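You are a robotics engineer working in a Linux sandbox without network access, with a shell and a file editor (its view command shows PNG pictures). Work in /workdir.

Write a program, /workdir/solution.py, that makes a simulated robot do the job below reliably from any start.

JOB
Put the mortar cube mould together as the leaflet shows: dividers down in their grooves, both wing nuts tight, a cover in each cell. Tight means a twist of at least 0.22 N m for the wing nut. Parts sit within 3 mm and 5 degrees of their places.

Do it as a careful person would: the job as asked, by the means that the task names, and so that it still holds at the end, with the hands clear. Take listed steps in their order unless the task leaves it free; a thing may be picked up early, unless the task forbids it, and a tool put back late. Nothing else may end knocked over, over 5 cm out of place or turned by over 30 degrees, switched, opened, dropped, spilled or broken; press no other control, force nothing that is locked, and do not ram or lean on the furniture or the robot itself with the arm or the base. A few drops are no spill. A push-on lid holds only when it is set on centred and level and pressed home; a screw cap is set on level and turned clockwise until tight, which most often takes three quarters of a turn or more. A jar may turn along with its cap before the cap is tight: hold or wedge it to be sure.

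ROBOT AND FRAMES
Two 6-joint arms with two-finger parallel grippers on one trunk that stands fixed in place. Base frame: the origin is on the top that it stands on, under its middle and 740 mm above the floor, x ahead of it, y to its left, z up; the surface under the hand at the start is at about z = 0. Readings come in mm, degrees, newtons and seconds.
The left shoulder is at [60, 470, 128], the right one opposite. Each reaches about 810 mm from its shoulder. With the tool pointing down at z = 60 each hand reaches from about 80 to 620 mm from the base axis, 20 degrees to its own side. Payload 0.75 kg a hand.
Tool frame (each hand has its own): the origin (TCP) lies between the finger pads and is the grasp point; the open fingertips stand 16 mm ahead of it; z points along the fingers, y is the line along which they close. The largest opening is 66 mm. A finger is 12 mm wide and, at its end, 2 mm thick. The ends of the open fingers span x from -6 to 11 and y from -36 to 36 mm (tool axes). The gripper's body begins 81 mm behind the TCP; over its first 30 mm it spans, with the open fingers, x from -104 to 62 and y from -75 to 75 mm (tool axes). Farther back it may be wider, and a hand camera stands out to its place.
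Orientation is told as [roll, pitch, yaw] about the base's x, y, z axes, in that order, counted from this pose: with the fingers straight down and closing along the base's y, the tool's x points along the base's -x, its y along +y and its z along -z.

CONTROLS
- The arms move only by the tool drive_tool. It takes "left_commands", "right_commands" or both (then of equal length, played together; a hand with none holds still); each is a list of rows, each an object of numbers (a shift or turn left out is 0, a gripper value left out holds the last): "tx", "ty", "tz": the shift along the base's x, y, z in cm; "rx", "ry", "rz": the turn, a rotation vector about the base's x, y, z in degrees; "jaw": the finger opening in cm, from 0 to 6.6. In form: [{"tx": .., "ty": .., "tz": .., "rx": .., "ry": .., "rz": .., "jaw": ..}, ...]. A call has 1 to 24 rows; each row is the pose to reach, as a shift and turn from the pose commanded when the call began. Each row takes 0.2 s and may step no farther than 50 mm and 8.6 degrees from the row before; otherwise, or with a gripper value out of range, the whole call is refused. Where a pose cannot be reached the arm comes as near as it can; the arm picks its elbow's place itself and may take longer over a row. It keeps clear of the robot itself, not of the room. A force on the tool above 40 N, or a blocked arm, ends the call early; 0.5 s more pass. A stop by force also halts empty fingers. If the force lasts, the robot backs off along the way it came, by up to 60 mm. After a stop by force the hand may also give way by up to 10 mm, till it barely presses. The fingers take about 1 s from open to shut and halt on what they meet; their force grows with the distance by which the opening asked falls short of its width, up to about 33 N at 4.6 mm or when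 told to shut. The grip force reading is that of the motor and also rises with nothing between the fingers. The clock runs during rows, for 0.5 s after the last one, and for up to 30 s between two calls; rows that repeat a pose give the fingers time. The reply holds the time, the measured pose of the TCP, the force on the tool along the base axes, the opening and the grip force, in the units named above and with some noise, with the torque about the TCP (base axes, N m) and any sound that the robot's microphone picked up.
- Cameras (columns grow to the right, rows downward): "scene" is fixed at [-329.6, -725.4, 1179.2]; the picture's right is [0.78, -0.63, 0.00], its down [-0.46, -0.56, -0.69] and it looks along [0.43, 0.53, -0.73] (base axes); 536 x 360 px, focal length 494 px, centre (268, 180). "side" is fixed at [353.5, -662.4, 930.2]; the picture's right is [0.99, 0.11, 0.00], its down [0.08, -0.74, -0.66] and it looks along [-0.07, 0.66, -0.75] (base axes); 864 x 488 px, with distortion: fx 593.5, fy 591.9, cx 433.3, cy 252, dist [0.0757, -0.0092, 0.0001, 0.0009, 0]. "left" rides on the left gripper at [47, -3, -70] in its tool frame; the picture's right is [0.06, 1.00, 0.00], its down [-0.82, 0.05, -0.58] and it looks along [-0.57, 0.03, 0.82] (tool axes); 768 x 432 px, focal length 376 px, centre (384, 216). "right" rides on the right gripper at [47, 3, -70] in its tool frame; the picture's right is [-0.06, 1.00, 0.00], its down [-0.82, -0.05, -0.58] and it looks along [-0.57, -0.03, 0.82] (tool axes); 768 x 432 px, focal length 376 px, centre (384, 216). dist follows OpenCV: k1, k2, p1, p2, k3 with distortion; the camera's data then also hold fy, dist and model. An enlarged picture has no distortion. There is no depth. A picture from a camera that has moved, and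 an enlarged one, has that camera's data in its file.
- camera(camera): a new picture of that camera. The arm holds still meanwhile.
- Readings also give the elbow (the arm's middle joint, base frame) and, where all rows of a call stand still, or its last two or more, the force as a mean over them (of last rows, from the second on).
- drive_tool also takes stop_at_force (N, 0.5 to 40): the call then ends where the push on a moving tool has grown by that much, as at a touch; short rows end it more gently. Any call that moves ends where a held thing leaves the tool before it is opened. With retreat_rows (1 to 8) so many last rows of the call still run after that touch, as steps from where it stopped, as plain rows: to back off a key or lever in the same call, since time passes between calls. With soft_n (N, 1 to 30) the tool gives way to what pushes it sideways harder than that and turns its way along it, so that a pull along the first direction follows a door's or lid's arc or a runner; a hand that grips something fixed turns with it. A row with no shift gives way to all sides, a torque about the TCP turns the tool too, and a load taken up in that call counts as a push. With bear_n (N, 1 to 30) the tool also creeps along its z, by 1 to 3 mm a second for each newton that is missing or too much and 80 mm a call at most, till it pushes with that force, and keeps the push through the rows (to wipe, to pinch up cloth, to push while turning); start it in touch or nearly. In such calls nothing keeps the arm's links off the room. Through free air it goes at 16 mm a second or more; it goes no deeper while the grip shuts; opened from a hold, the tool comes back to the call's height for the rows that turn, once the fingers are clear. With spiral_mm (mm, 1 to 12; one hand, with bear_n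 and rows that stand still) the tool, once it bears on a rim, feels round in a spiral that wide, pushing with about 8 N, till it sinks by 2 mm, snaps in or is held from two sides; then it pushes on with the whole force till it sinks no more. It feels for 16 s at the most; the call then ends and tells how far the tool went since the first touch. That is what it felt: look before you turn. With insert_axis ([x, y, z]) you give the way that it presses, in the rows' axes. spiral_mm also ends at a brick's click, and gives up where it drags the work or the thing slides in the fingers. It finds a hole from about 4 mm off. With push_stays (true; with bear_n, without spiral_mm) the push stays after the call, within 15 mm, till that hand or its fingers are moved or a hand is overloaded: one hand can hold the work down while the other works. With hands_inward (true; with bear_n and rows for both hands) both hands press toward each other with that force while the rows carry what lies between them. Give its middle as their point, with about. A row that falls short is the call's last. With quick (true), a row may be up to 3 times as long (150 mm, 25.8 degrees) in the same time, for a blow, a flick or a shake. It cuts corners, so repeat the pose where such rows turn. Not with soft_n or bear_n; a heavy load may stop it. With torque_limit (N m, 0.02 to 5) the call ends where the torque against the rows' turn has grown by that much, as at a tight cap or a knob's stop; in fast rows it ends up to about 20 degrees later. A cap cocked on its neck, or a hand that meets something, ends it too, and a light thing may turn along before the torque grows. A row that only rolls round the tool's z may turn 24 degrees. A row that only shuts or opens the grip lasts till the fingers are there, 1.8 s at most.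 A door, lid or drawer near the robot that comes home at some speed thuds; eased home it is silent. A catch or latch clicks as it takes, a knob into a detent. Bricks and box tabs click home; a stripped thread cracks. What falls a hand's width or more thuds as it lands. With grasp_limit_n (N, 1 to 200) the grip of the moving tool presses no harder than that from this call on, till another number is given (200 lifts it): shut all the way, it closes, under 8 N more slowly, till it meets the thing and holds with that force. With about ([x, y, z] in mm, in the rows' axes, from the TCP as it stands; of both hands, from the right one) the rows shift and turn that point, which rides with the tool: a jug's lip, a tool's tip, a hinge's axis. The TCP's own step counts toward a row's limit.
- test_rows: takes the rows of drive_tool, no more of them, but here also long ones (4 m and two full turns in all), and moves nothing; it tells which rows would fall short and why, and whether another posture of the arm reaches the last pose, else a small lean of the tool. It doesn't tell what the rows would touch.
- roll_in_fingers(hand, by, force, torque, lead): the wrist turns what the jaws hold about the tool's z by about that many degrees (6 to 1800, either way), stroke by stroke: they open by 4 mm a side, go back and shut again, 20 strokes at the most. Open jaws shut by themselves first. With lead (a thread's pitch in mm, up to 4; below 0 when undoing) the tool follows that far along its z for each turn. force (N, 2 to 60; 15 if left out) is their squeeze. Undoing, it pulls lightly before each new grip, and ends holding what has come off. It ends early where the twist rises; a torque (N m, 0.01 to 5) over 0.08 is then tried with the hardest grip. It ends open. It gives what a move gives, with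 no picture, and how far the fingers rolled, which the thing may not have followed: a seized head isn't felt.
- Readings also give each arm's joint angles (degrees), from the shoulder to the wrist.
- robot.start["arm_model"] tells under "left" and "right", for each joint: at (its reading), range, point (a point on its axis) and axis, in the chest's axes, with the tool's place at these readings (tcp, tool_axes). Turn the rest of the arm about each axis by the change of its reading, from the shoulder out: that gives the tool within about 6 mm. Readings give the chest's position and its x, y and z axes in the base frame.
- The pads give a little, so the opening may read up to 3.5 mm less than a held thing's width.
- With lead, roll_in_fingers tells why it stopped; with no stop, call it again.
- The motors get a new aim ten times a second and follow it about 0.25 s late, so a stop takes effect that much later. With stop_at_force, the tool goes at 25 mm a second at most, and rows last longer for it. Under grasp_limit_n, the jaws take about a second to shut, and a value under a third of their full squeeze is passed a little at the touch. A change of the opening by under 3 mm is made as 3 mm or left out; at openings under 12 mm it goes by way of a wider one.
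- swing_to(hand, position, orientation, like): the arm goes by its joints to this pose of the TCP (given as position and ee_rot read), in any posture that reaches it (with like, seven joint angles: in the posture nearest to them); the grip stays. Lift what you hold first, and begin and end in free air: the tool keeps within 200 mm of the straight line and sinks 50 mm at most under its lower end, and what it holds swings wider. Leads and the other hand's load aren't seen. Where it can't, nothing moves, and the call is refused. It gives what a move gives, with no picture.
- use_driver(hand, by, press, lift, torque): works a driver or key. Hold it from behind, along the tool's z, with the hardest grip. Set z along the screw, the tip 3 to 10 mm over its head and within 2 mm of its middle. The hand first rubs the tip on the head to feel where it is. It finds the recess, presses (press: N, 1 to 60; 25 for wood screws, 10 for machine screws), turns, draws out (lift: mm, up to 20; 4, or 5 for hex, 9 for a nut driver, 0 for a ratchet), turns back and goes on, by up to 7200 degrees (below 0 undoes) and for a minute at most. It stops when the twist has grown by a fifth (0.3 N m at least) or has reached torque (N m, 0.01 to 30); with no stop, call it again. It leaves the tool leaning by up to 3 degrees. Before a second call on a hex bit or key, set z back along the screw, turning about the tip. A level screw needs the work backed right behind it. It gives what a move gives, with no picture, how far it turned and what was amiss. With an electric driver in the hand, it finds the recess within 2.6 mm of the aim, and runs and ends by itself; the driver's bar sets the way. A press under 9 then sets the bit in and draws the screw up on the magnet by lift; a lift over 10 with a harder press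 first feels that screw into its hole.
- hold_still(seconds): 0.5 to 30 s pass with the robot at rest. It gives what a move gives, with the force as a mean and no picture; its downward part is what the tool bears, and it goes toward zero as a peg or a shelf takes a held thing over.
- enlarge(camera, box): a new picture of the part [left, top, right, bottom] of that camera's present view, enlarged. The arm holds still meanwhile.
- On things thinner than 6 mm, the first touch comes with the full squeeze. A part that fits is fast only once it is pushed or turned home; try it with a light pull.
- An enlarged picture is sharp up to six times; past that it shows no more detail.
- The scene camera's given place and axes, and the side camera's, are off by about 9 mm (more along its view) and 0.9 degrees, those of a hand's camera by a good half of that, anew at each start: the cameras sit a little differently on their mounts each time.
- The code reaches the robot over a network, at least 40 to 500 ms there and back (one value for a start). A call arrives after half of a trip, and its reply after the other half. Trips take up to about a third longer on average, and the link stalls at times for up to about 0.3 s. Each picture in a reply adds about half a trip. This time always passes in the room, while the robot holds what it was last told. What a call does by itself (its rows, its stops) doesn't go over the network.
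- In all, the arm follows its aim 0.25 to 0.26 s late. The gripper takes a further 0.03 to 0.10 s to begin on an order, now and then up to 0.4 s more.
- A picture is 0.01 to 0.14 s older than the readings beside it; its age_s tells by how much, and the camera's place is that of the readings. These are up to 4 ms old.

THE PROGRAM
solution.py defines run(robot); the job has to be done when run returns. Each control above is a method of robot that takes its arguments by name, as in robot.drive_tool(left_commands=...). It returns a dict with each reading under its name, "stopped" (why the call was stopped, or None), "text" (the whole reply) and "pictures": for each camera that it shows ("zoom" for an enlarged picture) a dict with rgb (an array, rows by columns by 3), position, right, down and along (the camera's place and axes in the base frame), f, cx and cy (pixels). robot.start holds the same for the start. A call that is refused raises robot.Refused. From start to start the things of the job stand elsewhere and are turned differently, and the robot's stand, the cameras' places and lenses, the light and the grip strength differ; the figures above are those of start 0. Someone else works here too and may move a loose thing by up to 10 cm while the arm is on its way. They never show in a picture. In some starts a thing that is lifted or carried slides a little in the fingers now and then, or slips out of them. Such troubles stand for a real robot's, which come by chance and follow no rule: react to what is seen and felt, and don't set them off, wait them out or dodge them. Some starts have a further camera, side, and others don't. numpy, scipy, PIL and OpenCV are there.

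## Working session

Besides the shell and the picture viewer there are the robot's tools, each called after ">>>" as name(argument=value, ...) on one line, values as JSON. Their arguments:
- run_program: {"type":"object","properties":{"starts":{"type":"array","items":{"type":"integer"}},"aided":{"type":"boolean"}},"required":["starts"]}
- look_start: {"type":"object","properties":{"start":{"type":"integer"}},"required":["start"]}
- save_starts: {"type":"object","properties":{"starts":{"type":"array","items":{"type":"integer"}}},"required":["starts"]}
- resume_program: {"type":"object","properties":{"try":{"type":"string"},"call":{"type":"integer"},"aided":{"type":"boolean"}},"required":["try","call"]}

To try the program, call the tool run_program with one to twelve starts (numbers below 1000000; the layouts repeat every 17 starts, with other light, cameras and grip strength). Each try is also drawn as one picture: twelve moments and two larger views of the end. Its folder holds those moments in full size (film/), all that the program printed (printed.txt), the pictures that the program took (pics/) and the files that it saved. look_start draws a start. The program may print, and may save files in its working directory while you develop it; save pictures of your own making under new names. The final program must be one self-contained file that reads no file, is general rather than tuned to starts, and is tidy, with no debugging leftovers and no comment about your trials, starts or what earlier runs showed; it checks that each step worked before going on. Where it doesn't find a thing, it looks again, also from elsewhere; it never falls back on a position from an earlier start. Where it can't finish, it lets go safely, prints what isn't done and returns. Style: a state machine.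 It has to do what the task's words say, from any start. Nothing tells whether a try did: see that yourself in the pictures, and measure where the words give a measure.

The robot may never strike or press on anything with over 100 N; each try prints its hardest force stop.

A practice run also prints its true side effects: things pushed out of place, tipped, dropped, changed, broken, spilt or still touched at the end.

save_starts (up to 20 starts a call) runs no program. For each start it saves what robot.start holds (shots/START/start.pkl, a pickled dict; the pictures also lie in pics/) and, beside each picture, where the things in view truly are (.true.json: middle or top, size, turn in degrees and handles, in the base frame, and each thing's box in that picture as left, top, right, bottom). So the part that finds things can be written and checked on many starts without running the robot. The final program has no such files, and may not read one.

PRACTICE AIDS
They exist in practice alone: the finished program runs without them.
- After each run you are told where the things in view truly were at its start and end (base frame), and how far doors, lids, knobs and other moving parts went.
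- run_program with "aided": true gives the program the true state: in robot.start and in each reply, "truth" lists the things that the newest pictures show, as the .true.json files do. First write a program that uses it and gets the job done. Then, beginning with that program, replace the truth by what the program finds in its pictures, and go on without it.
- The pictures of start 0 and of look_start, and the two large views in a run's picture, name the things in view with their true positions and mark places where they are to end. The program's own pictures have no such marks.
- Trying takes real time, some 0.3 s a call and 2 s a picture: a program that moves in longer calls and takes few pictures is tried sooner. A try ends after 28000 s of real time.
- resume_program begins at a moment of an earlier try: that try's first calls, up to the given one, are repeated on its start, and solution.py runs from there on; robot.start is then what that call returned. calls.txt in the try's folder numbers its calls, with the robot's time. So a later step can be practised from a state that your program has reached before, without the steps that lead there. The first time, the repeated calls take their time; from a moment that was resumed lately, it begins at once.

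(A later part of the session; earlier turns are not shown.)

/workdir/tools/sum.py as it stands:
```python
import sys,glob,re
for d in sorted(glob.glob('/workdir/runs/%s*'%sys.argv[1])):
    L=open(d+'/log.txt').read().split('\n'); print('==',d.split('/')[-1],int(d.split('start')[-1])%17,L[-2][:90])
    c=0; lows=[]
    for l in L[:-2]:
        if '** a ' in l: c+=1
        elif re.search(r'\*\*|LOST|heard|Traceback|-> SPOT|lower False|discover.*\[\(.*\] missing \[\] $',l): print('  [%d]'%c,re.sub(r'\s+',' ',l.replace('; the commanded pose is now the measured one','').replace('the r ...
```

>>> run_program(starts=[259,260,261,262,263,264,266,267,268,270,271,272])

```text
start 259: the program ran to its end; ended at 1939 s after 1043 calls; force stops 0; side effects: none; picture: runs/077_start259/film.png
truly, at the start (base frame, mm): mould plate middle [352.0, 124.0, 49.0], turned -94.0 degrees; mould wall middle [457.0, 232.0, 25.0], turned 96.0 degrees; mould wall middle [477.0, -16.0, 25.0], turned 78.0 degrees; divider middle [285.0, 439.0, 31.0], turned -107.0 degrees; divider middle [274.0, 404.0, 31.0], turned -107.0 degrees; divider middle [264.0, 370.0, 31.0], turned -107.0 degrees; divider middle [253.0, 336.0, 31.0], turned -107.0 degrees; filling collar middle [407.0, -195.0, 10.0], turned 9.0 degrees; spacer middle [225.0, 178.0, 10.0], turned 157.0 degrees; spacer middle [132.0, -141.0, 10.0], turned 23.0 degrees; cell cover middle [589.0, 396.0, 20.0], turned 163.0 degrees; cell cover middle [85.0, 191.0, 20.0], turned 125.0 degrees; cell cover middle [464.0, 473.0, 20.0], turned -90.0 degrees; wing nut middle [336.0, -78.0, 9.0], turned -112.0 degrees; wing nut middle [205.0, -16.0, 9.0], turned 116.0 degrees; pier brick middle [438.0, -359.0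, 17.0], turned 93.0 degrees
truly, at the end (base frame, mm): mould plate middle [352.0, 124.0, 49.0], turned -94.0 degrees; mould wall middle [384.0, 122.0, 39.0], turned -94.0 degrees; mould wall middle [320.0, 127.0, 39.0], turned 86.0 degrees; divider middle [350.0, 96.0, 39.0], turned -94.0 degrees; divider middle [345.0, 40.0, 39.0], turned 86.0 degrees; divider middle [359.0, 208.0, 39.0], turned -94.0 degrees; divider middle [355.0, 152.0, 39.0], turned -94.0 degrees; filling collar middle [352.0, 124.0, 74.0], turned 86.0 degrees; spacer middle [361.0, 250.0, 80.0], turned -88.0 degrees; spacer middle [342.0, -1.0, 80.0], turned -71.0 degrees; cell cover middle [355.0, 179.0, 78.0], turned 85.0 degrees; cell cover middle [349.0, 67.0, 78.0], turned 176.0 degrees; cell cover middle [352.0, 124.0, 78.0], turned -4.0 degrees; wing nut middle [361.0, 250.0, 102.0], turned 110.0 degrees; wing nut middle [342.0, -1.0, 102.0], turned -12.0 degrees; keystone middle [474.0, -780.0, 36.0], turned -95.0 degrees
1938 The mould is together.

start 260: the program ran to its end; ended at 1950 s after 1220 calls; force stops 0; side effects: none; picture: runs/077_start260/film.png
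truly, at the start (base frame, mm): mould plate middle [350.0, 113.0, 49.0], turned -88.0 degrees; mould wall middle [476.0, 132.0, 25.0], turned 74.0 degrees; mould wall middle [189.0, 149.0, 25.0], turned 98.0 degrees; divider middle [269.0, 404.0, 31.0], turned -94.0 degrees; divider middle [266.0, 368.0, 31.0], turned -94.0 degrees; divider middle [264.0, 332.0, 31.0], turned -94.0 degrees; divider middle [261.0, 297.0, 31.0], turned -94.0 degrees; filling collar middle [377.0, -190.0, 10.0], turned 0.0 degrees; spacer middle [65.0, 225.0, 10.0], turned 165.0 degrees; spacer middle [256.0, -289.0, 10.0], turned -63.0 degrees; cell cover middle [365.0, 359.0, 20.0], turned 50.0 degrees; cell cover middle [333.0, 531.0, 20.0], turned 25.0 degrees; cell cover middle [492.0, 368.0, 20.0], turned 143.0 degrees; wing nut middle [111.0, 33.0, 9.0], turned -1.0 degrees; wing nut middle [180.0, -32.0, 9.0], turned -66.0 degrees; pier brick middle [438.0, -359.0, 17.0], turned 93.0 degrees
truly, at the end (base frame, mm): mould plate middle [350.0, 113.0, 49.0], turned -88.0 degrees; mould wall middle [382.0, 114.0, 39.0], turned -88.0 degrees; mould wall middle [317.0, 112.0, 39.0], turned 92.0 degrees; divider middle [352.0, 29.0, 39.0], turned 92.0 degrees; divider middle [347.0, 197.0, 39.0], turned -88.0 degrees; divider middle [351.0, 84.0, 39.0], turned 92.0 degrees; divider middle [349.0, 141.0, 39.0], turned -88.0 degrees; filling collar middle [350.0, 112.0, 74.0], turned 92.0 degrees; spacer middle [346.0, 239.0, 80.0], turned 174.0 degrees; spacer middle [354.0, -13.0, 80.0], turned 114.0 degrees; cell cover middle [348.0, 169.0, 78.0], turned 2.0 degrees; cell cover middle [352.0, 57.0, 78.0], turned -178.0 degrees; cell cover middle [350.0, 112.0, 78.0], turned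 91.0 degrees; wing nut middle [346.0, 239.0, 102.0], turned 144.0 degrees; wing nut middle [353.0, -13.0, 102.0], turned -81.0 degrees; keystone middle [474.0, -780.0, 36.0], turned -95.0 degrees
451 insert: the divider has slid in the fingers
506 insert: the divider has slid in the fingers
531 insert: the divider has slid in the fingers
1555 tighten: the fingers came down on a wing
1949 The mould is together.

start 261: the program ran to its end; ended at 1933 s after 1099 calls; force stops 0; side effects: none; picture: runs/077_start261/film.png
truly, at the start (base frame, mm): mould plate middle [333.0, 138.0, 49.0], turned -82.0 degrees; mould wall middle [435.0, 120.0, 25.0], turned -93.0 degrees; mould wall middle [499.0, 3.0, 25.0], turned 100.0 degrees; divider middle [307.0, 457.0, 31.0], turned -89.0 degrees; divider middle [308.0, 421.0, 31.0], turned -89.0 degrees; divider middle [309.0, 385.0, 31.0], turned -89.0 degrees; divider middle [309.0, 349.0, 31.0], turned -89.0 degrees; filling collar middle [366.0, -220.0, 10.0], turned -165.0 degrees; spacer middle [127.0, 29.0, 10.0], turned -107.0 degrees; spacer middle [400.0, -81.0, 10.0], turned -84.0 degrees; cell cover middle [314.0, 528.0, 20.0], turned 18.0 degrees; cell cover middle [524.0, 395.0, 20.0], turned 111.0 degrees; cell cover middle [110.0, 251.0, 20.0], turned 159.0 degrees; wing nut middle [212.0, 80.0, 9.0], turned -55.0 degrees; wing nut middle [272.0, -60.0, 9.0], turned 21.0 degrees; pier brick middle [438.0, -359.0, 17.0], turned 93.0 degrees
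truly, at the end (base frame, mm): mould plate middle [333.0, 138.0, 49.0], turned -82.0 degrees; mould wall middle [364.0, 142.0, 39.0], turned -82.0 degrees; mould wall middle [301.0, 133.0, 39.0], turned 98.0 degrees; divider middle [344.0, 54.0, 39.0], turned 98.0 degrees; divider middle [321.0, 221.0, 39.0], turned -82.0 degrees; divider middle [336.0, 110.0, 39.0], turned -82.0 degrees; divider middle [329.0, 165.0, 39.0], turned -82.0 degrees; filling collar middle [332.0, 137.0, 74.0], turned -82.0 degrees; spacer middle [315.0, 262.0, 80.0], turned -120.0 degrees; spacer middle [351.0, 13.0, 80.0], turned -74.0 degrees; cell cover middle [325.0, 193.0, 78.0], turned 98.0 degrees; cell cover middle [333.0, 137.0, 78.0], turned 8.0 degrees; cell cover middle [341.0, 81.0, 78.0], turned -82.0 degrees; wing nut middle [315.0, 262.0, 102.0], turned 60.0 degrees; wing nut middle [350.0, 13.0, 102.0], turned -9.0 degrees; keystone middle [474.0, -780.0, 36.0], turned -95.0 degrees
898 reach: the wing nut has moved
1932 The mould is together.

start 262: the program ran to its end; ended at 2254 s after 1048 calls; force stops 0; side effects: none; picture: runs/077_start262/film.png
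truly, at the start (base frame, mm): mould plate middle [349.0, 77.0, 49.0], turned -91.0 degrees; mould wall middle [482.0, 240.0, 25.0], turned -84.0 degrees; mould wall middle [436.0, 21.0, 25.0], turned 92.0 degrees; divider middle [297.0, 420.0, 31.0], turned -68.0 degrees; divider middle [310.0, 387.0, 31.0], turned -68.0 degrees; divider middle [324.0, 354.0, 31.0], turned -68.0 degrees; divider middle [337.0, 320.0, 31.0], turned -68.0 degrees; filling collar middle [341.0, -190.0, 10.0], turned 4.0 degrees; spacer middle [258.0, 12.0, 10.0], turned -58.0 degrees; spacer middle [279.0, -287.0, 10.0], turned 119.0 degrees; cell cover middle [451.0, 507.0, 20.0], turned 124.0 degrees; cell cover middle [420.0, 329.0, 20.0], turned 88.0 degrees; cell cover middle [220.0, 224.0, 20.0], turned 136.0 degrees; wing nut middle [478.0, -38.0, 9.0], turned -87.0 degrees; wing nut middle [194.0, 35.0, 9.0], turned -4.0 degrees; pier brick middle [438.0, -359.0, 17.0], turned 93.0 degrees
truly, at the end (base frame, mm): mould plate middle [349.0, 77.0, 49.0], turned -91.0 degrees; mould wall middle [317.0, 77.0, 39.0], turned 89.0 degrees; mould wall middle [382.0, 75.0, 39.0], turned -91.0 degrees; divider middle [347.0, -8.0, 39.0], turned 89.0 degrees; divider middle [350.0, 160.0, 39.0], turned 89.0 degrees; divider middle [349.0, 48.0, 39.0], turned 89.0 degrees; divider middle [350.0, 104.0, 39.0], turned -90.0 degrees; filling collar middle [349.0, 76.0, 74.0], turned -91.0 degrees; spacer middle [351.0, 202.0, 80.0], turned -59.0 degrees; spacer middle [347.0, -49.0, 80.0], turned -47.0 degrees; cell cover middle [349.0, 19.0, 78.0], turned -91.0 degrees; cell cover middle [350.0, 76.0, 78.0], turned -91.0 degrees; cell cover middle [351.0, 133.0, 78.0], turned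 -91.0 degrees; wing nut middle [351.0, 203.0, 102.0], turned 60.0 degrees; wing nut middle [347.0, -49.0, 102.0], turned 79.0 degrees; keystone middle [474.0, -780.0, 36.0], turned -95.0 degrees
2253 The mould is together.

start 263: the program ran to its end; ended at 2356 s after 1275 calls; force stops 0; side effects: none; picture: runs/077_start263/film.png
truly, at the start (base frame, mm): mould plate middle [263.0, 241.0, 49.0], turned -170.0 degrees; mould wall middle [502.0, 276.0, 25.0], turned -84.0 degrees; mould wall middle [404.0, 39.0, 25.0], turned 177.0 degrees; divider middle [244.0, 481.0, 31.0], turned -109.0 degrees; divider middle [232.0, 446.0, 31.0], turned -109.0 degrees; divider middle [221.0, 412.0, 31.0], turned -109.0 degrees; divider middle [209.0, 378.0, 31.0], turned -109.0 degrees; filling collar middle [179.0, -147.0, 10.0], turned -154.0 degrees; spacer middle [178.0, 111.0, 10.0], turned 111.0 degrees; spacer middle [508.0, -91.0, 10.0], turned -169.0 degrees; cell cover middle [366.0, 541.0, 20.0], turned -115.0 degrees; cell cover middle [632.0, 453.0, 20.0], turned -25.0 degrees; cell cover middle [356.0, 433.0, 20.0], turned 50.0 degrees; wing nut middle [142.0, 17.0, 9.0], turned 149.0 degrees; wing nut middle [366.0, -76.0, 9.0], turned 139.0 degrees; arch slab middle [362.0, -575.0, 45.0], turned -90.0 degrees
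truly, at the end (base frame, mm): mould plate middle [263.0, 241.0, 49.0], turned -170.0 degrees; mould wall middle [268.0, 210.0, 39.0], turned -170.0 degrees; mould wall middle [257.0, 273.0, 39.0], turned 10.0 degrees; divider middle [345.0, 257.0, 39.0], turned -170.0 degrees; divider middle [180.0, 227.0, 39.0], turned -170.0 degrees; divider middle [235.0, 236.0, 39.0], turned -170.0 degrees; divider middle [290.0, 246.0, 39.0], turned -170.0 degrees; filling collar middle [263.0, 242.0, 74.0], turned -170.0 degrees; spacer middle [387.0, 264.0, 80.0], turned 31.0 degrees; spacer middle [139.0, 220.0, 80.0], turned 46.0 degrees; cell cover middle [207.0, 231.0, 78.0], turned -81.0 degrees; cell cover middle [317.0, 252.0, 78.0], turned 100.0 degrees; cell cover middle [263.0, 241.0, 78.0], turned 10.0 degrees; wing nut middle [387.0, 264.0, 102.0], turned 125.0 degrees; wing nut middle [139.0, 219.0, 102.0], turned -114.0 degrees; skewback middle [348.0, -836.0, 19.0], turned -94.0 degrees
144 calibrate: the right hand's pictures do not fit the kit
481 insert: the divider has slid in the fingers
523 insert: the divider has slid in the fingers
580 insert: the divider has slid in the fingers
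838 insert: the divider has slid in the fingers
2355 The mould is together.

start 264: the program ran to its end; ended at 2011 s after 1137 calls; force stops 0; side effects: none; picture: runs/077_start264/film.png
truly, at the start (base frame, mm): mould plate middle [358.0, 43.0, 49.0], turned -91.0 degrees; mould wall middle [390.0, 430.0, 25.0], turned -107.0 degrees; mould wall middle [476.0, -33.0, 25.0], turned 72.0 degrees; divider middle [284.0, 482.0, 31.0], turned -88.0 degrees; divider middle [285.0, 446.0, 31.0], turned -88.0 degrees; divider middle [287.0, 410.0, 31.0], turned -88.0 degrees; divider middle [288.0, 374.0, 31.0], turned -88.0 degrees; filling collar middle [335.0, -202.0, 10.0], turned 0.0 degrees; spacer middle [257.0, 35.0, 10.0], turned -97.0 degrees; spacer middle [156.0, -131.0, 10.0], turned 86.0 degrees; cell cover middle [148.0, 191.0, 20.0], turned -121.0 degrees; cell cover middle [62.0, 270.0, 20.0], turned 79.0 degrees; cell cover middle [315.0, 265.0, 20.0], turned -35.0 degrees; wing nut middle [234.0, -89.0, 9.0], turned -16.0 degrees; wing nut middle [423.0, -280.0, 9.0], turned -31.0 degrees; pier brick middle [438.0, -359.0, 17.0], turned 93.0 degrees
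truly, at the end (base frame, mm): mould plate middle [358.0, 43.0, 49.0], turned -91.0 degrees; mould wall middle [326.0, 44.0, 39.0], turned 89.0 degrees; mould wall middle [391.0, 42.0, 39.0], turned -91.0 degrees; divider middle [356.0, -41.0, 39.0], turned 89.0 degrees; divider middle [360.0, 127.0, 39.0], turned -91.0 degrees; divider middle [358.0, 15.0, 39.0], turned 89.0 degrees; divider middle [359.0, 71.0, 39.0], turned -91.0 degrees; filling collar middle [358.0, 44.0, 74.0], turned -91.0 degrees; spacer middle [360.0, 170.0, 80.0], turned -68.0 degrees; spacer middle [357.0, -82.0, 80.0], turned -5.0 degrees; cell cover middle [359.0, 42.0, 78.0], turned 89.0 degrees; cell cover middle [357.0, -13.0, 78.0], turned 179.0 degrees; cell cover middle [359.0, 99.0, 78.0], turned -90.0 degrees; wing nut middle [357.0, -83.0, 102.0], turned -73.0 degrees; wing nut middle [360.0, 169.0, 102.0], turned -40.0 degrees; keystone middle [474.0, -780.0, 36.0], turned -95.0 degrees
2011 The mould is together.

start 266: the program ran to its end; ended at 2528 s after 1207 calls; force stops 0; side effects: none; picture: runs/077_start266/film.png
truly, at the start (base frame, mm): mould plate middle [324.0, 127.0, 49.0], turned -91.0 degrees; mould wall middle [496.0, 126.0, 25.0], turned -87.0 degrees; mould wall middle [319.0, -285.0, 25.0], turned 4.0 degrees; divider middle [271.0, 463.0, 31.0], turned -117.0 degrees; divider middle [255.0, 431.0, 31.0], turned -117.0 degrees; divider middle [238.0, 399.0, 31.0], turned -117.0 degrees; divider middle [222.0, 367.0, 31.0], turned -117.0 degrees; filling collar middle [365.0, -198.0, 10.0], turned 4.0 degrees; spacer middle [421.0, 183.0, 10.0], turned -98.0 degrees; spacer middle [149.0, -2.0, 10.0], turned -8.0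 degrees; cell cover middle [598.0, 472.0, 20.0], turned 84.0 degrees; cell cover middle [402.0, 325.0, 20.0], turned 156.0 degrees; cell cover middle [200.0, 271.0, 20.0], turned -36.0 degrees; wing nut middle [176.0, 144.0, 9.0], turned -39.0 degrees; wing nut middle [208.0, -24.0, 9.0], turned 55.0 degrees; pier brick middle [438.0, -359.0, 17.0], turned 93.0 degrees
truly, at the end (base frame, mm): mould plate middle [324.0, 127.0, 49.0], turned -91.0 degrees; mould wall middle [356.0, 126.0, 39.0], turned -91.0 degrees; mould wall middle [292.0, 127.0, 39.0], turned 89.0 degrees; divider middle [324.0, 155.0, 39.0], turned -91.0 degrees; divider middle [324.0, 99.0, 39.0], turned -91.0 degrees; divider middle [325.0, 211.0, 39.0], turned -91.0 degrees; divider middle [323.0, 43.0, 39.0], turned -91.0 degrees; filling collar middle [324.0, 127.0, 74.0], turned -91.0 degrees; spacer middle [326.0, 252.0, 80.0], turned 34.0 degrees; spacer middle [323.0, 1.0, 80.0], turned 67.0 degrees; cell cover middle [324.0, 182.0, 78.0], turned -91.0 degrees; cell cover middle [325.0, 126.0, 78.0], turned 89.0 degrees; cell cover middle [324.0, 70.0, 78.0], turned 89.0 degrees; wing nut middle [326.0, 253.0, 102.0], turned 172.0 degrees; wing nut middle [322.0, 1.0, 102.0], turned -83.0 degrees; keystone middle [474.0, -780.0, 36.0], turned -95.0 degrees
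532 carry: the left hand was stopped: stopped in row 7 (left han
571 reach: the divider has moved
622 carry: the divider has slid in the fingers
856 insert: the divider has slid in the fingers
882 carry: the divider has slid in the fingers
2527 The mould is together.

start 267: the program ran to its end; ended at 2004 s after 1196 calls; force stops 0; side effects: none; picture: runs/077_start267/film.png
truly, at the start (base frame, mm): mould plate middle [352.0, 65.0, 49.0], turned -90.0 degrees; mould wall middle [229.0, 156.0, 25.0], turned 96.0 degrees; mould wall middle [446.0, -80.0, 25.0], turned 96.0 degrees; divider middle [130.0, 305.0, 31.0], turned -85.0 degrees; divider middle [133.0, 269.0, 31.0], turned -85.0 degrees; divider middle [137.0, 233.0, 31.0], turned -85.0 degrees; divider middle [140.0, 198.0, 31.0], turned -85.0 degrees; filling collar middle [543.0, -294.0, 10.0], turned 2.0 degrees; spacer middle [298.0, -124.0, 10.0], turned 38.0 degrees; spacer middle [162.0, -90.0, 10.0], turned 140.0 degrees; cell cover middle [320.0, 489.0, 20.0], turned 99.0 degrees; cell cover middle [328.0, 300.0, 20.0], turned 23.0 degrees; cell cover middle [460.0, 295.0, 20.0], turned 119.0 degrees; wing nut middle [468.0, 145.0, 9.0], turned -36.0 degrees; wing nut middle [505.0, -206.0, 9.0], turned 103.0 degrees; pier brick middle [438.0, -409.0, 17.0], turned 93.0 degrees
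truly, at the end (base frame, mm): mould plate middle [352.0, 65.0, 49.0], turned -90.0 degrees; mould wall middle [320.0, 65.0, 39.0], turned 90.0 degrees; mould wall middle [384.0, 65.0, 39.0], turned -90.0 degrees; divider middle [352.0, -19.0, 39.0], turned 90.0 degrees; divider middle [352.0, 148.0, 39.0], turned -91.0 degrees; divider middle [352.0, 37.0, 39.0], turned 90.0 degrees; divider middle [351.0, 93.0, 39.0], turned -90.0 degrees; filling collar middle [352.0, 65.0, 74.0], turned 90.0 degrees; spacer middle [352.0, -61.0, 80.0], turned 38.0 degrees; spacer middle [352.0, 191.0, 80.0], turned 109.0 degrees; cell cover middle [353.0, 8.0, 78.0], turned -90.0 degrees; cell cover middle [353.0, 120.0, 78.0], turned 90.0 degrees; cell cover middle [353.0, 64.0, 78.0], turned 0.0 degrees; wing nut middle [352.0, -61.0, 102.0], turned -132.0 degrees; wing nut middle [352.0, 191.0, 102.0], turned 139.0 degrees; keystone middle [474.0, -830.0, 36.0], turned -95.0 degrees
941 carry: the right hand was stopped: stopped in row 7 (right h
1127 reach: the wing nut has moved
2004 The mould is together.

start 268: the program ran to its end; ended at 2058 s after 1096 calls; force stops 0; side effects: none; picture: runs/077_start268/film.png
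truly, at the start (base frame, mm): mould plate middle [360.0, 67.0, 49.0], turned -93.0 degrees; mould wall middle [474.0, 210.0, 25.0], turned -91.0 degrees; mould wall middle [494.0, -75.0, 25.0], turned 84.0 degrees; divider middle [396.0, 372.0, 31.0], turned -124.0 degrees; divider middle [375.0, 342.0, 31.0], turned -124.0 degrees; divider middle [355.0, 313.0, 31.0], turned -124.0 degrees; divider middle [335.0, 283.0, 31.0], turned -124.0 degrees; filling collar middle [296.0, -276.0, 10.0], turned 15.0 degrees; spacer middle [138.0, 89.0, 10.0], turned 56.0 degrees; spacer middle [256.0, -29.0, 10.0], turned -142.0 degrees; cell cover middle [144.0, 164.0, 20.0], turned -96.0 degrees; cell cover middle [228.0, 206.0, 20.0], turned -50.0 degrees; cell cover middle [210.0, 291.0, 20.0], turned -102.0 degrees; wing nut middle [371.0, -155.0, 9.0], turned 114.0 degrees; wing nut middle [221.0, 119.0, 9.0], turned -104.0 degrees; pier brick middle [438.0, -409.0, 17.0], turned 93.0 degrees
truly, at the end (base frame, mm): mould plate middle [360.0, 67.0, 49.0], turned -93.0 degrees; mould wall middle [328.0, 68.0, 39.0], turned 87.0 degrees; mould wall middle [393.0, 64.0, 39.0], turned -93.0 degrees; divider middle [362.0, 94.0, 39.0], turned 87.0 degrees; divider middle [360.0, 38.0, 39.0], turned 87.0 degrees; divider middle [355.0, -18.0, 39.0], turned 87.0 degrees; divider middle [365.0, 150.0, 39.0], turned 87.0 degrees; filling collar middle [361.0, 67.0, 74.0], turned -93.0 degrees; spacer middle [368.0, 192.0, 80.0], turned 69.0 degrees; spacer middle [353.0, -59.0, 80.0], turned 30.0 degrees; cell cover middle [364.0, 121.0, 78.0], turned -3.0 degrees; cell cover middle [361.0, 66.0, 78.0], turned 177.0 degrees; cell cover middle [358.0, 10.0, 78.0],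 turned -4.0 degrees; wing nut middle [353.0, -59.0, 102.0], turned 70.0 degrees; wing nut middle [368.0, 193.0, 102.0], turned 94.0 degrees; keystone middle [474.0, -830.0, 36.0], turned -95.0 degrees
2057 The mould is together.

start 270: the program ran to its end; ended at 1959 s after 1123 calls; force stops 0; side effects: none; picture: runs/077_start270/film.png
truly, at the start (base frame, mm): mould plate middle [359.0, 66.0, 49.0], turned -88.0 degrees; mould wall middle [486.0, 204.0, 25.0], turned -80.0 degrees; mould wall middle [453.0, -59.0, 25.0], turned 91.0 degrees; divider middle [324.0, 372.0, 31.0], turned -61.0 degrees; divider middle [342.0, 341.0, 31.0], turned -61.0 degrees; divider middle [360.0, 309.0, 31.0], turned -61.0 degrees; divider middle [377.0, 278.0, 31.0], turned -61.0 degrees; filling collar middle [353.0, -240.0, 10.0], turned 5.0 degrees; spacer middle [226.0, -30.0, 10.0], turned 153.0 degrees; spacer middle [502.0, -125.0, 10.0], turned -53.0 degrees; cell cover middle [276.0, 460.0, 20.0], turned 66.0 degrees; cell cover middle [221.0, 364.0, 20.0], turned -179.0 degrees; cell cover middle [408.0, 498.0, 20.0], turned 98.0 degrees; wing nut middle [131.0, -122.0, 9.0], turned -145.0 degrees; wing nut middle [196.0, -117.0, 9.0], turned -138.0 degrees; pier brick middle [438.0, -409.0, 17.0], turned 93.0 degrees
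truly, at the end (base frame, mm): mould plate middle [360.0, 66.0, 49.0], turned -88.0 degrees; mould wall middle [327.0, 65.0, 39.0], turned 92.0 degrees; mould wall middle [392.0, 67.0, 39.0], turned -89.0 degrees; divider middle [362.0, -18.0, 39.0], turned 92.0 degrees; divider middle [357.0, 150.0, 39.0], turned 92.0 degrees; divider middle [360.0, 38.0, 39.0], turned -88.0 degrees; divider middle [359.0, 94.0, 39.0], turned -88.0 degrees; filling collar middle [360.0, 67.0, 74.0], turned 92.0 degrees; spacer middle [356.0, 192.0, 80.0], turned -9.0 degrees; spacer middle [363.0, -59.0, 80.0], turned -37.0 degrees; cell cover middle [359.0, 121.0, 78.0], turned 92.0 degrees; cell cover middle [361.0, 9.0, 78.0], turned 2.0 degrees; cell cover middle [360.0, 65.0, 78.0], turned 2.0 degrees; wing nut middle [356.0, 192.0, 102.0], turned 164.0 degrees; wing nut middle [363.0, -60.0, 102.0], turned -77.0 degrees; keystone middle [474.0, -830.0, 36.0], turned -95.0 degrees
609 reach: the collar has moved
1958 The mould is together.

start 271: the program ran to its end; ended at 1793 s after 1009 calls; force stops 0; side effects: none; picture: runs/077_start271/film.png
truly, at the start (base frame, mm): mould plate middle [308.0, 121.0, 49.0], turned -95.0 degrees; mould wall middle [133.0, 233.0, 25.0], turned -112.0 degrees; mould wall middle [488.0, -25.0, 25.0], turned 102.0 degrees; divider middle [283.0, 419.0, 31.0], turned -94.0 degrees; divider middle [280.0, 383.0, 31.0], turned -94.0 degrees; divider middle [278.0, 347.0, 31.0], turned -94.0 degrees; divider middle [276.0, 311.0, 31.0], turned -94.0 degrees; filling collar middle [447.0, -240.0, 10.0], turned 11.0 degrees; spacer middle [499.0, 162.0, 10.0], turned 18.0 degrees; spacer middle [170.0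, -77.0, 10.0], turned -47.0 degrees; cell cover middle [380.0, 342.0, 20.0], turned 60.0 degrees; cell cover middle [615.0, 441.0, 20.0], turned -13.0 degrees; cell cover middle [406.0, 456.0, 20.0], turned -121.0 degrees; wing nut middle [412.0, -41.0, 9.0], turned -109.0 degrees; wing nut middle [170.0, 29.0, 9.0], turned 43.0 degrees; pier brick middle [438.0, -359.0, 17.0], turned 93.0 degrees
truly, at the end (base frame, mm): mould plate middle [308.0, 121.0, 49.0], turned -95.0 degrees; mould wall middle [341.0, 118.0, 39.0], turned -95.0 degrees; mould wall middle [276.0, 123.0, 39.0], turned 85.0 degrees; divider middle [301.0, 37.0, 39.0], turned -95.0 degrees; divider middle [316.0, 204.0, 39.0], turned -95.0 degrees; divider middle [306.0, 92.0, 39.0], turned -95.0 degrees; divider middle [311.0, 148.0, 39.0], turned -95.0 degrees; filling collar middle [308.0, 120.0, 74.0], turned 85.0 degrees; spacer middle [319.0, 246.0, 80.0], turned -148.0 degrees; spacer middle [298.0, -5.0, 80.0], turned -145.0 degrees; cell cover middle [313.0, 176.0, 78.0], turned 84.0 degrees; cell cover middle [302.0, 64.0, 78.0], turned -95.0 degrees; cell cover middle [308.0, 120.0, 78.0], turned -95.0 degrees; wing nut middle [297.0, -5.0, 102.0], turned 2.0 degrees; wing nut middle [319.0, 246.0, 102.0], turned 62.0 degrees; keystone middle [474.0, -780.0, 36.0], turned -95.0 degrees
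1539 tighten: the fingers came down on a wing
1792 The mould is together.

start 272: the program ran to its end; ended at 1923 s after 1142 calls; force stops 0; side effects: none; picture: runs/077_start272/film.png
truly, at the start (base frame, mm): mould plate middle [352.0, 115.0, 49.0], turned -90.0 degrees; mould wall middle [521.0, 466.0, 25.0], turned -107.0 degrees; mould wall middle [478.0, 70.0, 25.0], turned 98.0 degrees; divider middle [217.0, 392.0, 31.0], turned -107.0 degrees; divider middle [206.0, 357.0, 31.0], turned -107.0 degrees; divider middle [196.0, 323.0, 31.0], turned -107.0 degrees; divider middle [186.0, 288.0, 31.0], turned -107.0 degrees; filling collar middle [284.0, -204.0, 10.0], turned -9.0 degrees; spacer middle [266.0, -26.0, 10.0], turned 116.0 degrees; spacer middle [472.0, -130.0, 10.0], turned -40.0 degrees; cell cover middle [217.0, 177.0, 20.0], turned -115.0 degrees; cell cover middle [298.0, 357.0, 20.0], turned 1.0 degrees; cell cover middle [387.0, 325.0, 20.0], turned 111.0 degrees; wing nut middle [151.0, 59.0, 9.0], turned -149.0 degrees; wing nut middle [416.0, -89.0, 9.0], turned -52.0 degrees; pier brick middle [438.0, -359.0, 17.0], turned 93.0 degrees
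truly, at the end (base frame, mm): mould plate middle [352.0, 115.0, 49.0], turned -90.0 degrees; mould wall middle [384.0, 115.0, 39.0], turned -90.0 degrees; mould wall middle [320.0, 115.0, 39.0], turned 90.0 degrees; divider middle [352.0, 31.0, 39.0], turned 90.0 degrees; divider middle [351.0, 198.0, 39.0], turned 90.0 degrees; divider middle [352.0, 86.0, 39.0], turned 90.0 degrees; divider middle [352.0, 143.0, 39.0], turned -90.0 degrees; filling collar middle [352.0, 115.0, 74.0], turned 90.0 degrees; spacer middle [352.0, 241.0, 80.0], turned 40.0 degrees; spacer middle [352.0, -10.0, 80.0], turned -172.0 degrees; cell cover middle [352.0, 171.0, 78.0], turned 0.0 degrees; cell cover middle [351.0, 58.0, 78.0], turned 90.0 degrees; cell cover middle [353.0, 114.0, 78.0], turned -90.0 degrees; wing nut middle [352.0, 241.0, 102.0], turned 115.0 degrees; wing nut middle [352.0, -11.0, 102.0], turned 157.0 degrees; keystone middle [474.0, -780.0, 36.0], turned -95.0 degrees
173 carry: the left hand was stopped: stopped in row 9 (left han
901 grasp: the right hand was stopped: stopped in row 9 (right h
1923 The mould is together.
```

```bash
cd /workdir; python tools/sum.py 077 2>&1 | cut -c1-260; for s in 260 271; do grep -B4 -A6 "came down on a wing" runs/077_start$s/log.txt | cut -c1-190; done
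```

```text
== 077_start259 4 1043 1938.7 ** The mould is together.
  [0]  71 121.1 discover 0.3s [('cover', '[65 213 0]')] missing [] 
  [9]  516 789.2 plan wing nut right at [178 3 9] -> SPOT [277 -130 5] tilt 20/37 q3 67/88 cost 8.6 early 0 13.6s
  [9]  530 831.2 plan wing nut right at [179 2 36] -> SPOT [277 -130 5] tilt 20/37 q3 65/88 cost 6.8 early 0 6.8s
  [10]  574 898.6 plan wing nut right at [333 -56 9] -> SPOT [196 -80 9] tilt 19/5 q3 104/111 cost 15.3 early 0 24.9s
  [10]  587 944.9 plan wing nut right at [334 -55 35] -> SPOT [196 -80 9] tilt 29/4 q3 111/105 cost 12.3 early 0 24.0s
== 077_start260 5 1220 1949.6 ** The mould is together.
  [5]  341 436.7 lower False [-0.0 -9.2 7.0 -8.9 0.1 0.5] F [3.2 -3.4 5.8]
  [5]  354 451.3 ** insert: the divider has slid in the fingers
  [5]  377 475.1 lower False [1.2 2.0 32.0 3.6 -0.3 0.1] F [-0.7 -3.4 15.0]
  [5]  401 503.3 lower False [1.2 14.2 44.8 17.6 0.4 -0.1] F [-3.7 0.4 15.4]
  [5]  404 506.8 ** insert: the divider has slid in the fingers
  [5]  427 529.1 lower False [0.3 -7.9 16.3 -7.6 -0.3 0.1] F [0.4 -2.1 3.2]
  [5]  430 531.7 ** insert: the divider has slid in the fingers
  [5]  435 536.6 plan divider left at [327 9 79] -> SPOT [190 150 0] tilt 8/32 q3 64/99 cost 1.6 early 0 1.7s
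  [9]  661 864.1 plan wing nut right at [179 -48 9] -> SPOT [256 -173 5] tilt 0/57 q3 95/103 cost 9.9 early 0 13.5s
  [9]  674 888.7 plan wing nut right at [178 -50 34] -> SPOT [256 -173 5] tilt 0/57 q3 93/102 cost 9.0 early 0 6.9s
  [10]  722 954.0 plan wing nut right at [98 24 8] -> SPOT [256 -180 9] tilt 20/5 q3 72/117 cost 15.7 early 0 24.1s
  [10]  733 993.8 plan wing nut right at [101 25 32] -> SPOT [196 -100 9] tilt 29/4 q3 68/100 cost 12.2 early 0 21.3s
  [11]  978 1555.2 ** tighten: the fingers came down on a wing
== 077_start261 6 1099 1932.7 ** The mould is together.
  [9]  595 898.4 LOST wing nut [274 -52 9] [0.07 250.45]
  [9]  596 898.4 ** reach: the wing nut has moved
  [10]  649 1011.6 plan wing nut left at [229 83 9] -> SPOT [190 37 5] tilt 10/47 q3 98/128 cost 10.0 early 0 6.5s
  [10]  662 1033.3 plan wing nut left at [229 84 34] -> SPOT [190 37 5] tilt 9/46 q3 98/127 cost 8.6 early 0 6.1s
== 077_start262 7 1048 2253.5 ** The mould is together.
  [10]  576 1086.8 plan wing nut right at [460 -10 8] -> SPOT [196 -140 9] tilt 20/5 q3 53/121 cost 15.9 early 0 26.6s
  [10]  588 1137.9 plan wing nut right at [461 -11 32] -> SPOT [196 -140 9] tilt 20/5 q3 52/121 cost 12.3 early 0 22.2s
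== 077_start263 8 1275 2355.6 ** The mould is together.
  [0]  72 144.2 ** calibrate: the right hand's pictures do not fit the kit
  [3]  273 477.3 lower False [1.3 10.3 1.4 10.4 -2.2 -0.8] F [0.1 -1.3 5.5]
  [3]  276 481.9 ** insert: the divider has slid in the fingers
  [3]  302 518.8 lower False [0.8 8.5 -1.2 8.4 -1.6 -0.6] F [2.3 -3.5 5.3]
  [3]  305 523.3 ** insert: the divider has slid in the fingers
  [3]  340 576.7 lower False [-1.9 5.8 -3.0 5.4 2.5 -0.7] F [-5.2 7.8 -2.1]
  [3]  343 580.6 ** insert: the divider has slid in the fingers
  [3]  348 587.9 plan divider left at [298 240 84] -> SPOT [430 110 0] tilt 13/11 q3 107/80 cost 0.5 early 0 1.9s
  [5]  492 829.6 lower False [-1.1 2.5 46.0 6.1 -0.2 -0.5] F [0.0 -0.4 14.7]
  [5]  499 838.7 ** insert: the divider has slid in the fingers
  [5]  525 874.5 lower False [0.8 6.9 47.6 7.5 -1.3 -0.7] F [0.3 0.3 13.7]
  [5]  528 878.3 ** insert: the divider has slid in the fingers
  [6]  615 1021.3 lower False [0.6 -0.5 26.6 -1.3 -3.3 -0.1] F [7.3 -2.3 9.4]
  [8]  711 1174.9 LOST spacer [516 -102 0] [0.11 136.00]
  [8]  712 1174.9 ** reach: the spacer has moved
  [10]  796 1326.0 plan wing nut right at [365 -95 9] -> SPOT [350 43 5] tilt 10/47 q3 57/86 cost 9.1 early 0 4.5s
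  [10]  811 1361.2 plan wing nut right at [364 -98 36] -> SPOT [350 43 5] tilt 10/47 q3 56/85 cost 7.7 early 0 4.4s
== 077_start264 9 1137 2011.1 ** The mould is together.
  [0]  109 189.8 discover 0.3s [('cover', '[64 296 0]')] missing [] 
  [1]  147 246.8 plan wall right at [481 -4 0] -> SPOT [190 10 0] tilt 20/20 q3 60/91 cost 7.7 early 0 0.7s
  [1]  162 275.1 plan wall right at [483 -3 30] -> SPOT [190 10 0] tilt 21/20 q3 58/90 cost 6.7 early 0 0.6s
  [9]  557 854.2 plan wing nut right at [242 -51 9] -> SPOT [453 -156 5] tilt 20/37 q3 122/86 cost 7.7 early 0 12.7s
  [9]  569 887.2 plan wing nut right at [244 -51 31] -> SPOT [453 -156 5] tilt 21/38 q3 121/86 cost 6.5 early 0 6.4s
  [10]  618 971.6 plan wing nut right at [436 -242 9] -> SPOT [190 -62 9] tilt 0/15 q3 102/100 cost 15.9 early 0 23.6s
  [10]  631 1019.4 plan wing nut right at [436 -244 33] -> SPOT [220 -144 9] tilt 5/9 q3 98/113 cost 15.4 early 3 23.1s
  [10]  688 1128.0 lower False [0.4 -1.1 1.9 -6.9 0.5 -0.5] F [1.5 4.0 6.3]
== 077_start266 11 1207 2527.9 ** The mould is together.
  [4]  284 532.3 ** carry: the left hand was stopped: stopped in row 7 (left hand): the held thing left the tool
  [4]  298 571.1 ** reach: the divider has moved
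  [4]  321 622.6 LOST divider [286 424 2] [0.02 207.67]
  [4]  321 622.6 ** carry: the divider has slid in the fingers
  [5]  368 695.7 plan divider left at [293 404 19] -> SPOT [190 90 0] tilt 30/60 q3 143/132 cost 24.3 early 0 3.9s
  [5]  383 735.7 plan divider left at [294 405 41] -> SPOT [190 -110 0] tilt 27/59 q3 142/59 cost 16.4 early 0 4.0s
  [5]  445 856.0 ** insert: the divider has slid in the fingers
  [5]  451 862.5 plan divider right at [352 46 77] -> SPOT [190 90 0] tilt 17/30 q3 44/81 cost 8.7 early 0 4.0s
  [5]  456 882.7 ** carry: the divider has slid in the fingers
  [6]  543 1041.9 lower False [-0.1 -1.5 26.8 0.7 3.3 0.5] F [1.1 4.1 5.2]
  [9]  659 1261.8 plan wing nut right at [225 -12 9] -> SPOT [376 -153 5] tilt 10/47 q3 90/85 cost 8.9 early 0 10.7s
  [9]  671 1286.9 plan wing nut right at [225 -13 33] -> SPOT [393 -156 5] tilt 10/47 q3 89/101 cost 7.4 early 0 4.7s
  [10]  718 1385.0 plan wing nut left at [214 158 9] -> SPOT [210 -63 5] tilt 0/57 q3 117/110 cost 11.4 early 0 5.0s
  [10]  732 1409.6 plan wing nut left at [215 158 32] -> SPOT [210 -63 5] tilt 0/56 q3 116/109 cost 10.4 early 0 4.6s
  [10]  733 1419.1 ** carry: the left hand was stopped: stopped in row 8 (left hand): the held thing left the tool
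  [10]  744 1438.0 plan wing nut left at [172 181 9] -> SPOT [180 116 9] tilt 15/15 q3 115/121 cost 15.4 early 0 20.9s
  [10]  754 1483.0 plan wing nut left at [173 181 34] -> SPOT [180 116 9] tilt 28/0 q3 105/112 cost 12.6 early 0 19.2s
== 077_start267 12 1196 2004.2 ** The mould is together.
  [0]  108 188.7 discover 1.2s [('rack', '[146 263 0]')] missing [] 
  [1]  153 243.1 plan wall right at [459 -67 0] -> SPOT [190 30 0] tilt 10/10 q3 67/78 cost 7.0 early 0 1.2s
  [1]  167 267.4 plan wall right at [461 -67 27] -> SPOT [190 30 0] tilt 10/10 q3 66/77 cost 6.3 early 0 1.1s
  [9]  609 868.2 plan wing nut right at [507 -196 9] -> SPOT [277 -170 5] tilt 1/57 q3 67/91 cost 9.3 early 0 12.7s
  [9]  623 891.2 plan wing nut right at [506 -194 32] -> SPOT [277 -170 5] tilt 1/58 q3 64/91 cost 8.9 early 0 6.3s
  [9]  650 941.5 ** carry: the right hand was stopped: stopped in row 7 (right hand): the held thing left the tool
  [9]  668 998.7 plan wing nut left at [487 168 9] -> SPOT [190 -63 5] tilt 0/57 q3 70/110 cost 15.2 early 0 10.7s
  [9]  684 1022.3 plan wing nut left at [492 163 38] -> SPOT [190 -63 5] tilt 1/57 q3 67/111 cost 10.0 early 0 5.2s
  [10]  738 1103.5 plan wing nut right at [315 -155 1] -> SPOT [184 -80 9] tilt 3/5 q3 112/108 cost 15.6 early 0 18.1s
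  [10]  741 1127.7 ** reach: the wing nut has moved
== 077_start268 13 1096 2057.6 ** The mould is together.
  [1]  135 230.2 plan wall right at [484 -58 0] -> SPOT [190 30 0] tilt 10/10 q3 51/87 cost 8.8 early 0 0.7s
  [1]  153 268.4 plan wall right at [487 -54 36] -> SPOT [190 30 0] tilt 11/10 q3 47/87 cost 6.7 early 0 0.6s
  [10]  607 1053.6 plan wing nut left at [220 130 9] -> SPOT [190 -3 5] tilt 10/47 q3 116/114 cost 9.9 early 0 6.6s
  [10]  620 1077.9 plan wing nut left at [219 129 35] -> SPOT [190 -103 5] tilt 10/47 q3 114/90 cost 10.2 early 0 6.8s
== 077_start270 15 1123 1958.9 ** The mould is together.
  [1]  127 193.2 plan wall right at [444 -58 0] -> SPOT [230 -170 0] tilt 10/10 q3 59/121 cost 9.0 early 0 0.8s
  [1]  143 221.4 plan wall right at [447 -58 29] -> SPOT [230 -170 0] tilt 11/9 q3 57/120 cost 7.9 early 0 0.7s
  [6]  427 609.1 LOST collar [345 -240 0] [0.12 543.77]
  [6]  428 609.1 ** reach: the collar has moved
  [9]  575 887.7 plan wing nut right at [196 -128 9] -> SPOT [236 -153 5] tilt 0/57 q3 110/109 cost 9.8 early 0 12.2s
  [9]  587 918.6 plan wing nut right at [195 -127 32] -> SPOT [236 -153 5] tilt 0/57 q3 108/107 cost 8.9 early 0 6.1s
  [10]  631 981.4 plan wing nut right at [127 -136 9] -> SPOT [184 -100 9] tilt 25/5 q3 101/106 cost 14.9 early 0 21.9s
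  [10]  643 1025.5 plan wing nut right at [131 -133 35] -> SPOT [250 -182 9] tilt 35/5 q3 92/118 cost 11.9 early 0 19.7s
== 077_start271 16 1009 1792.9 ** The mould is together.
  [3]  230 360.8 lower False [-0.3 0.9 48.0 -0.0 0.0 -0.3] F [6.7 -7.7 12.6]
  [9]  486 721.8 plan wing nut right at [427 -55 9] -> SPOT [413 -136 5] tilt 0/57 q3 58/89 cost 11.3 early 0 13.0s
  [9]  501 763.1 plan wing nut right at [428 -52 37] -> SPOT [413 -136 5] tilt 1/57 q3 57/89 cost 9.0 early 0 6.9s
  [10]  552 853.9 plan wing nut left at [165 31 9] -> SPOT [450 -23 5] tilt 0/57 q3 89/80 cost 11.7 early 0 6.6s
  [10]  567 877.9 plan wing nut left at [163 32 32] -> SPOT [450 -23 5] tilt 1/57 q3 87/79 cost 10.4 early 0 6.4s
  [12]  849 1539.4 ** tighten: the fingers came down on a wing
== 077_start272 0 1142 1923.5 ** The mould is together.
  [0]  103 173.1 ** carry: the left hand was stopped: stopped in row 9 (left hand): the held thing left the tool
  [1]  158 265.5 plan wall left at [498 368 7] -> SPOT [450 105 108] tilt 30/60 q3 93/105 cost 15.9 early 0 5.3s
  [1]  171 290.8 plan wall left at [498 369 33] -> SPOT [450 105 108] tilt 30/59 q3 92/105 cost 12.0 early 0 5.4s
  [9]  615 901.8 ** grasp: the right hand was stopped: stopped in row 9 (right hand): the held thing left the tool
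  [10]  665 1014.8 plan wing nut left at [144 44 9] -> SPOT [184 -0 9] tilt 21/5 q3 104/79 cost 15.2 early 0 21.1s
  [10]  678 1033.8 plan wing nut left at [146 42 32] -> SPOT [184 -0 9] tilt 24/1 q3 103/83 cost 12.3 early 0 18.1s
 963 1522.7   look#294 x1 r hand [-0.1 0.1 0.0 -0.1 0.0 -0.0] sup [0.88 1667.03] 0.5s | wing nut [-0.2 -0.1 0.7 0.0 0.0 -7.6] sup [0.91 231.89 0.90] gap 27.9 
 968 1534.1   roll r tilt 7 -84->135 of 136 twist 0.03 turned 1077 False
 970 1537.7 TIGHTEN
 974 1548.2   look#295 x1 r hand [-0.1 -0.3 -0.5 -0.0 0.1 0.1] sup [0.88 1602.21] 0.4s | wing nut [0.2 0.1 0.9 0.0 0.0 -7.3] sup [0.90 236.23 0.87] gap 27.9 
 978 1555.2 ** tighten: the fingers came down on a wing
 978 1555.2 RECOVER
 981 1560.0 LOCATE
 985 1571.8   follow False [0.0 0.0 0.0 0.0 0.0 0.0]
 985 1571.8 TIGHTEN
 989 1584.8   look#296 x1 r hand [0.1 0.2 0.6 0.2 -0.3 -0.2] sup [0.88 1739.74] 0.5s | wing nut [0.0 -0.0 0.3 0.0 0.0 0.3] sup [0.92 235.92 0.88] gap 27.9 
 992 1593.5   roll r tilt 7 -78->141 of 142 twist 0.07 turned 1256 False
 836 1508.3   look#223 x1 r hand [-0.1 0.6 1.0 0.2 0.1 0.0] sup [0.89 1751.63] 0.4s | wing nut [0.3 -0.2 -0.3 0.0 0.0 -0.9] sup [0.95 236.84 0.94] gap 28.9 
 840 1520.1   roll r tilt 7 -138->77 of 78 twist 0.25 turned 1750 False
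 842 1523.0 TIGHTEN
 846 1533.3   look#224 x1 r hand [-0.2 -0.2 -0.2 -0.1 0.1 -0.1] sup [0.89 1819.08] 0.4s | wing nut [-0.4 0.3 -0.4 0.0 0.0 -0.3] sup [0.92 243.82 0.91] gap 28.9 
 849 1539.4 ** tighten: the fingers came down on a wing
 849 1539.4 RECOVER
 852 1544.6 LOCATE
 857 1562.6   follow False [0.0 -0.0 0.0 0.0 0.0 0.0]
 857 1562.6 TIGHTEN
 862 1583.0   look#225 x1 r hand [0.2 -0.0 -0.5 -0.1 -0.0 0.0] sup [0.90 1727.41] 0.3s | wing nut [-0.2 0.2 0.0 0.0 0.0 -0.1] sup [0.92 238.17 0.91] gap 28.9 
 867 1593.4 STOP drive_tool stopped in row 8 (right hand): the torque grew by the amount asked; the commanded pose is now the measured one
```

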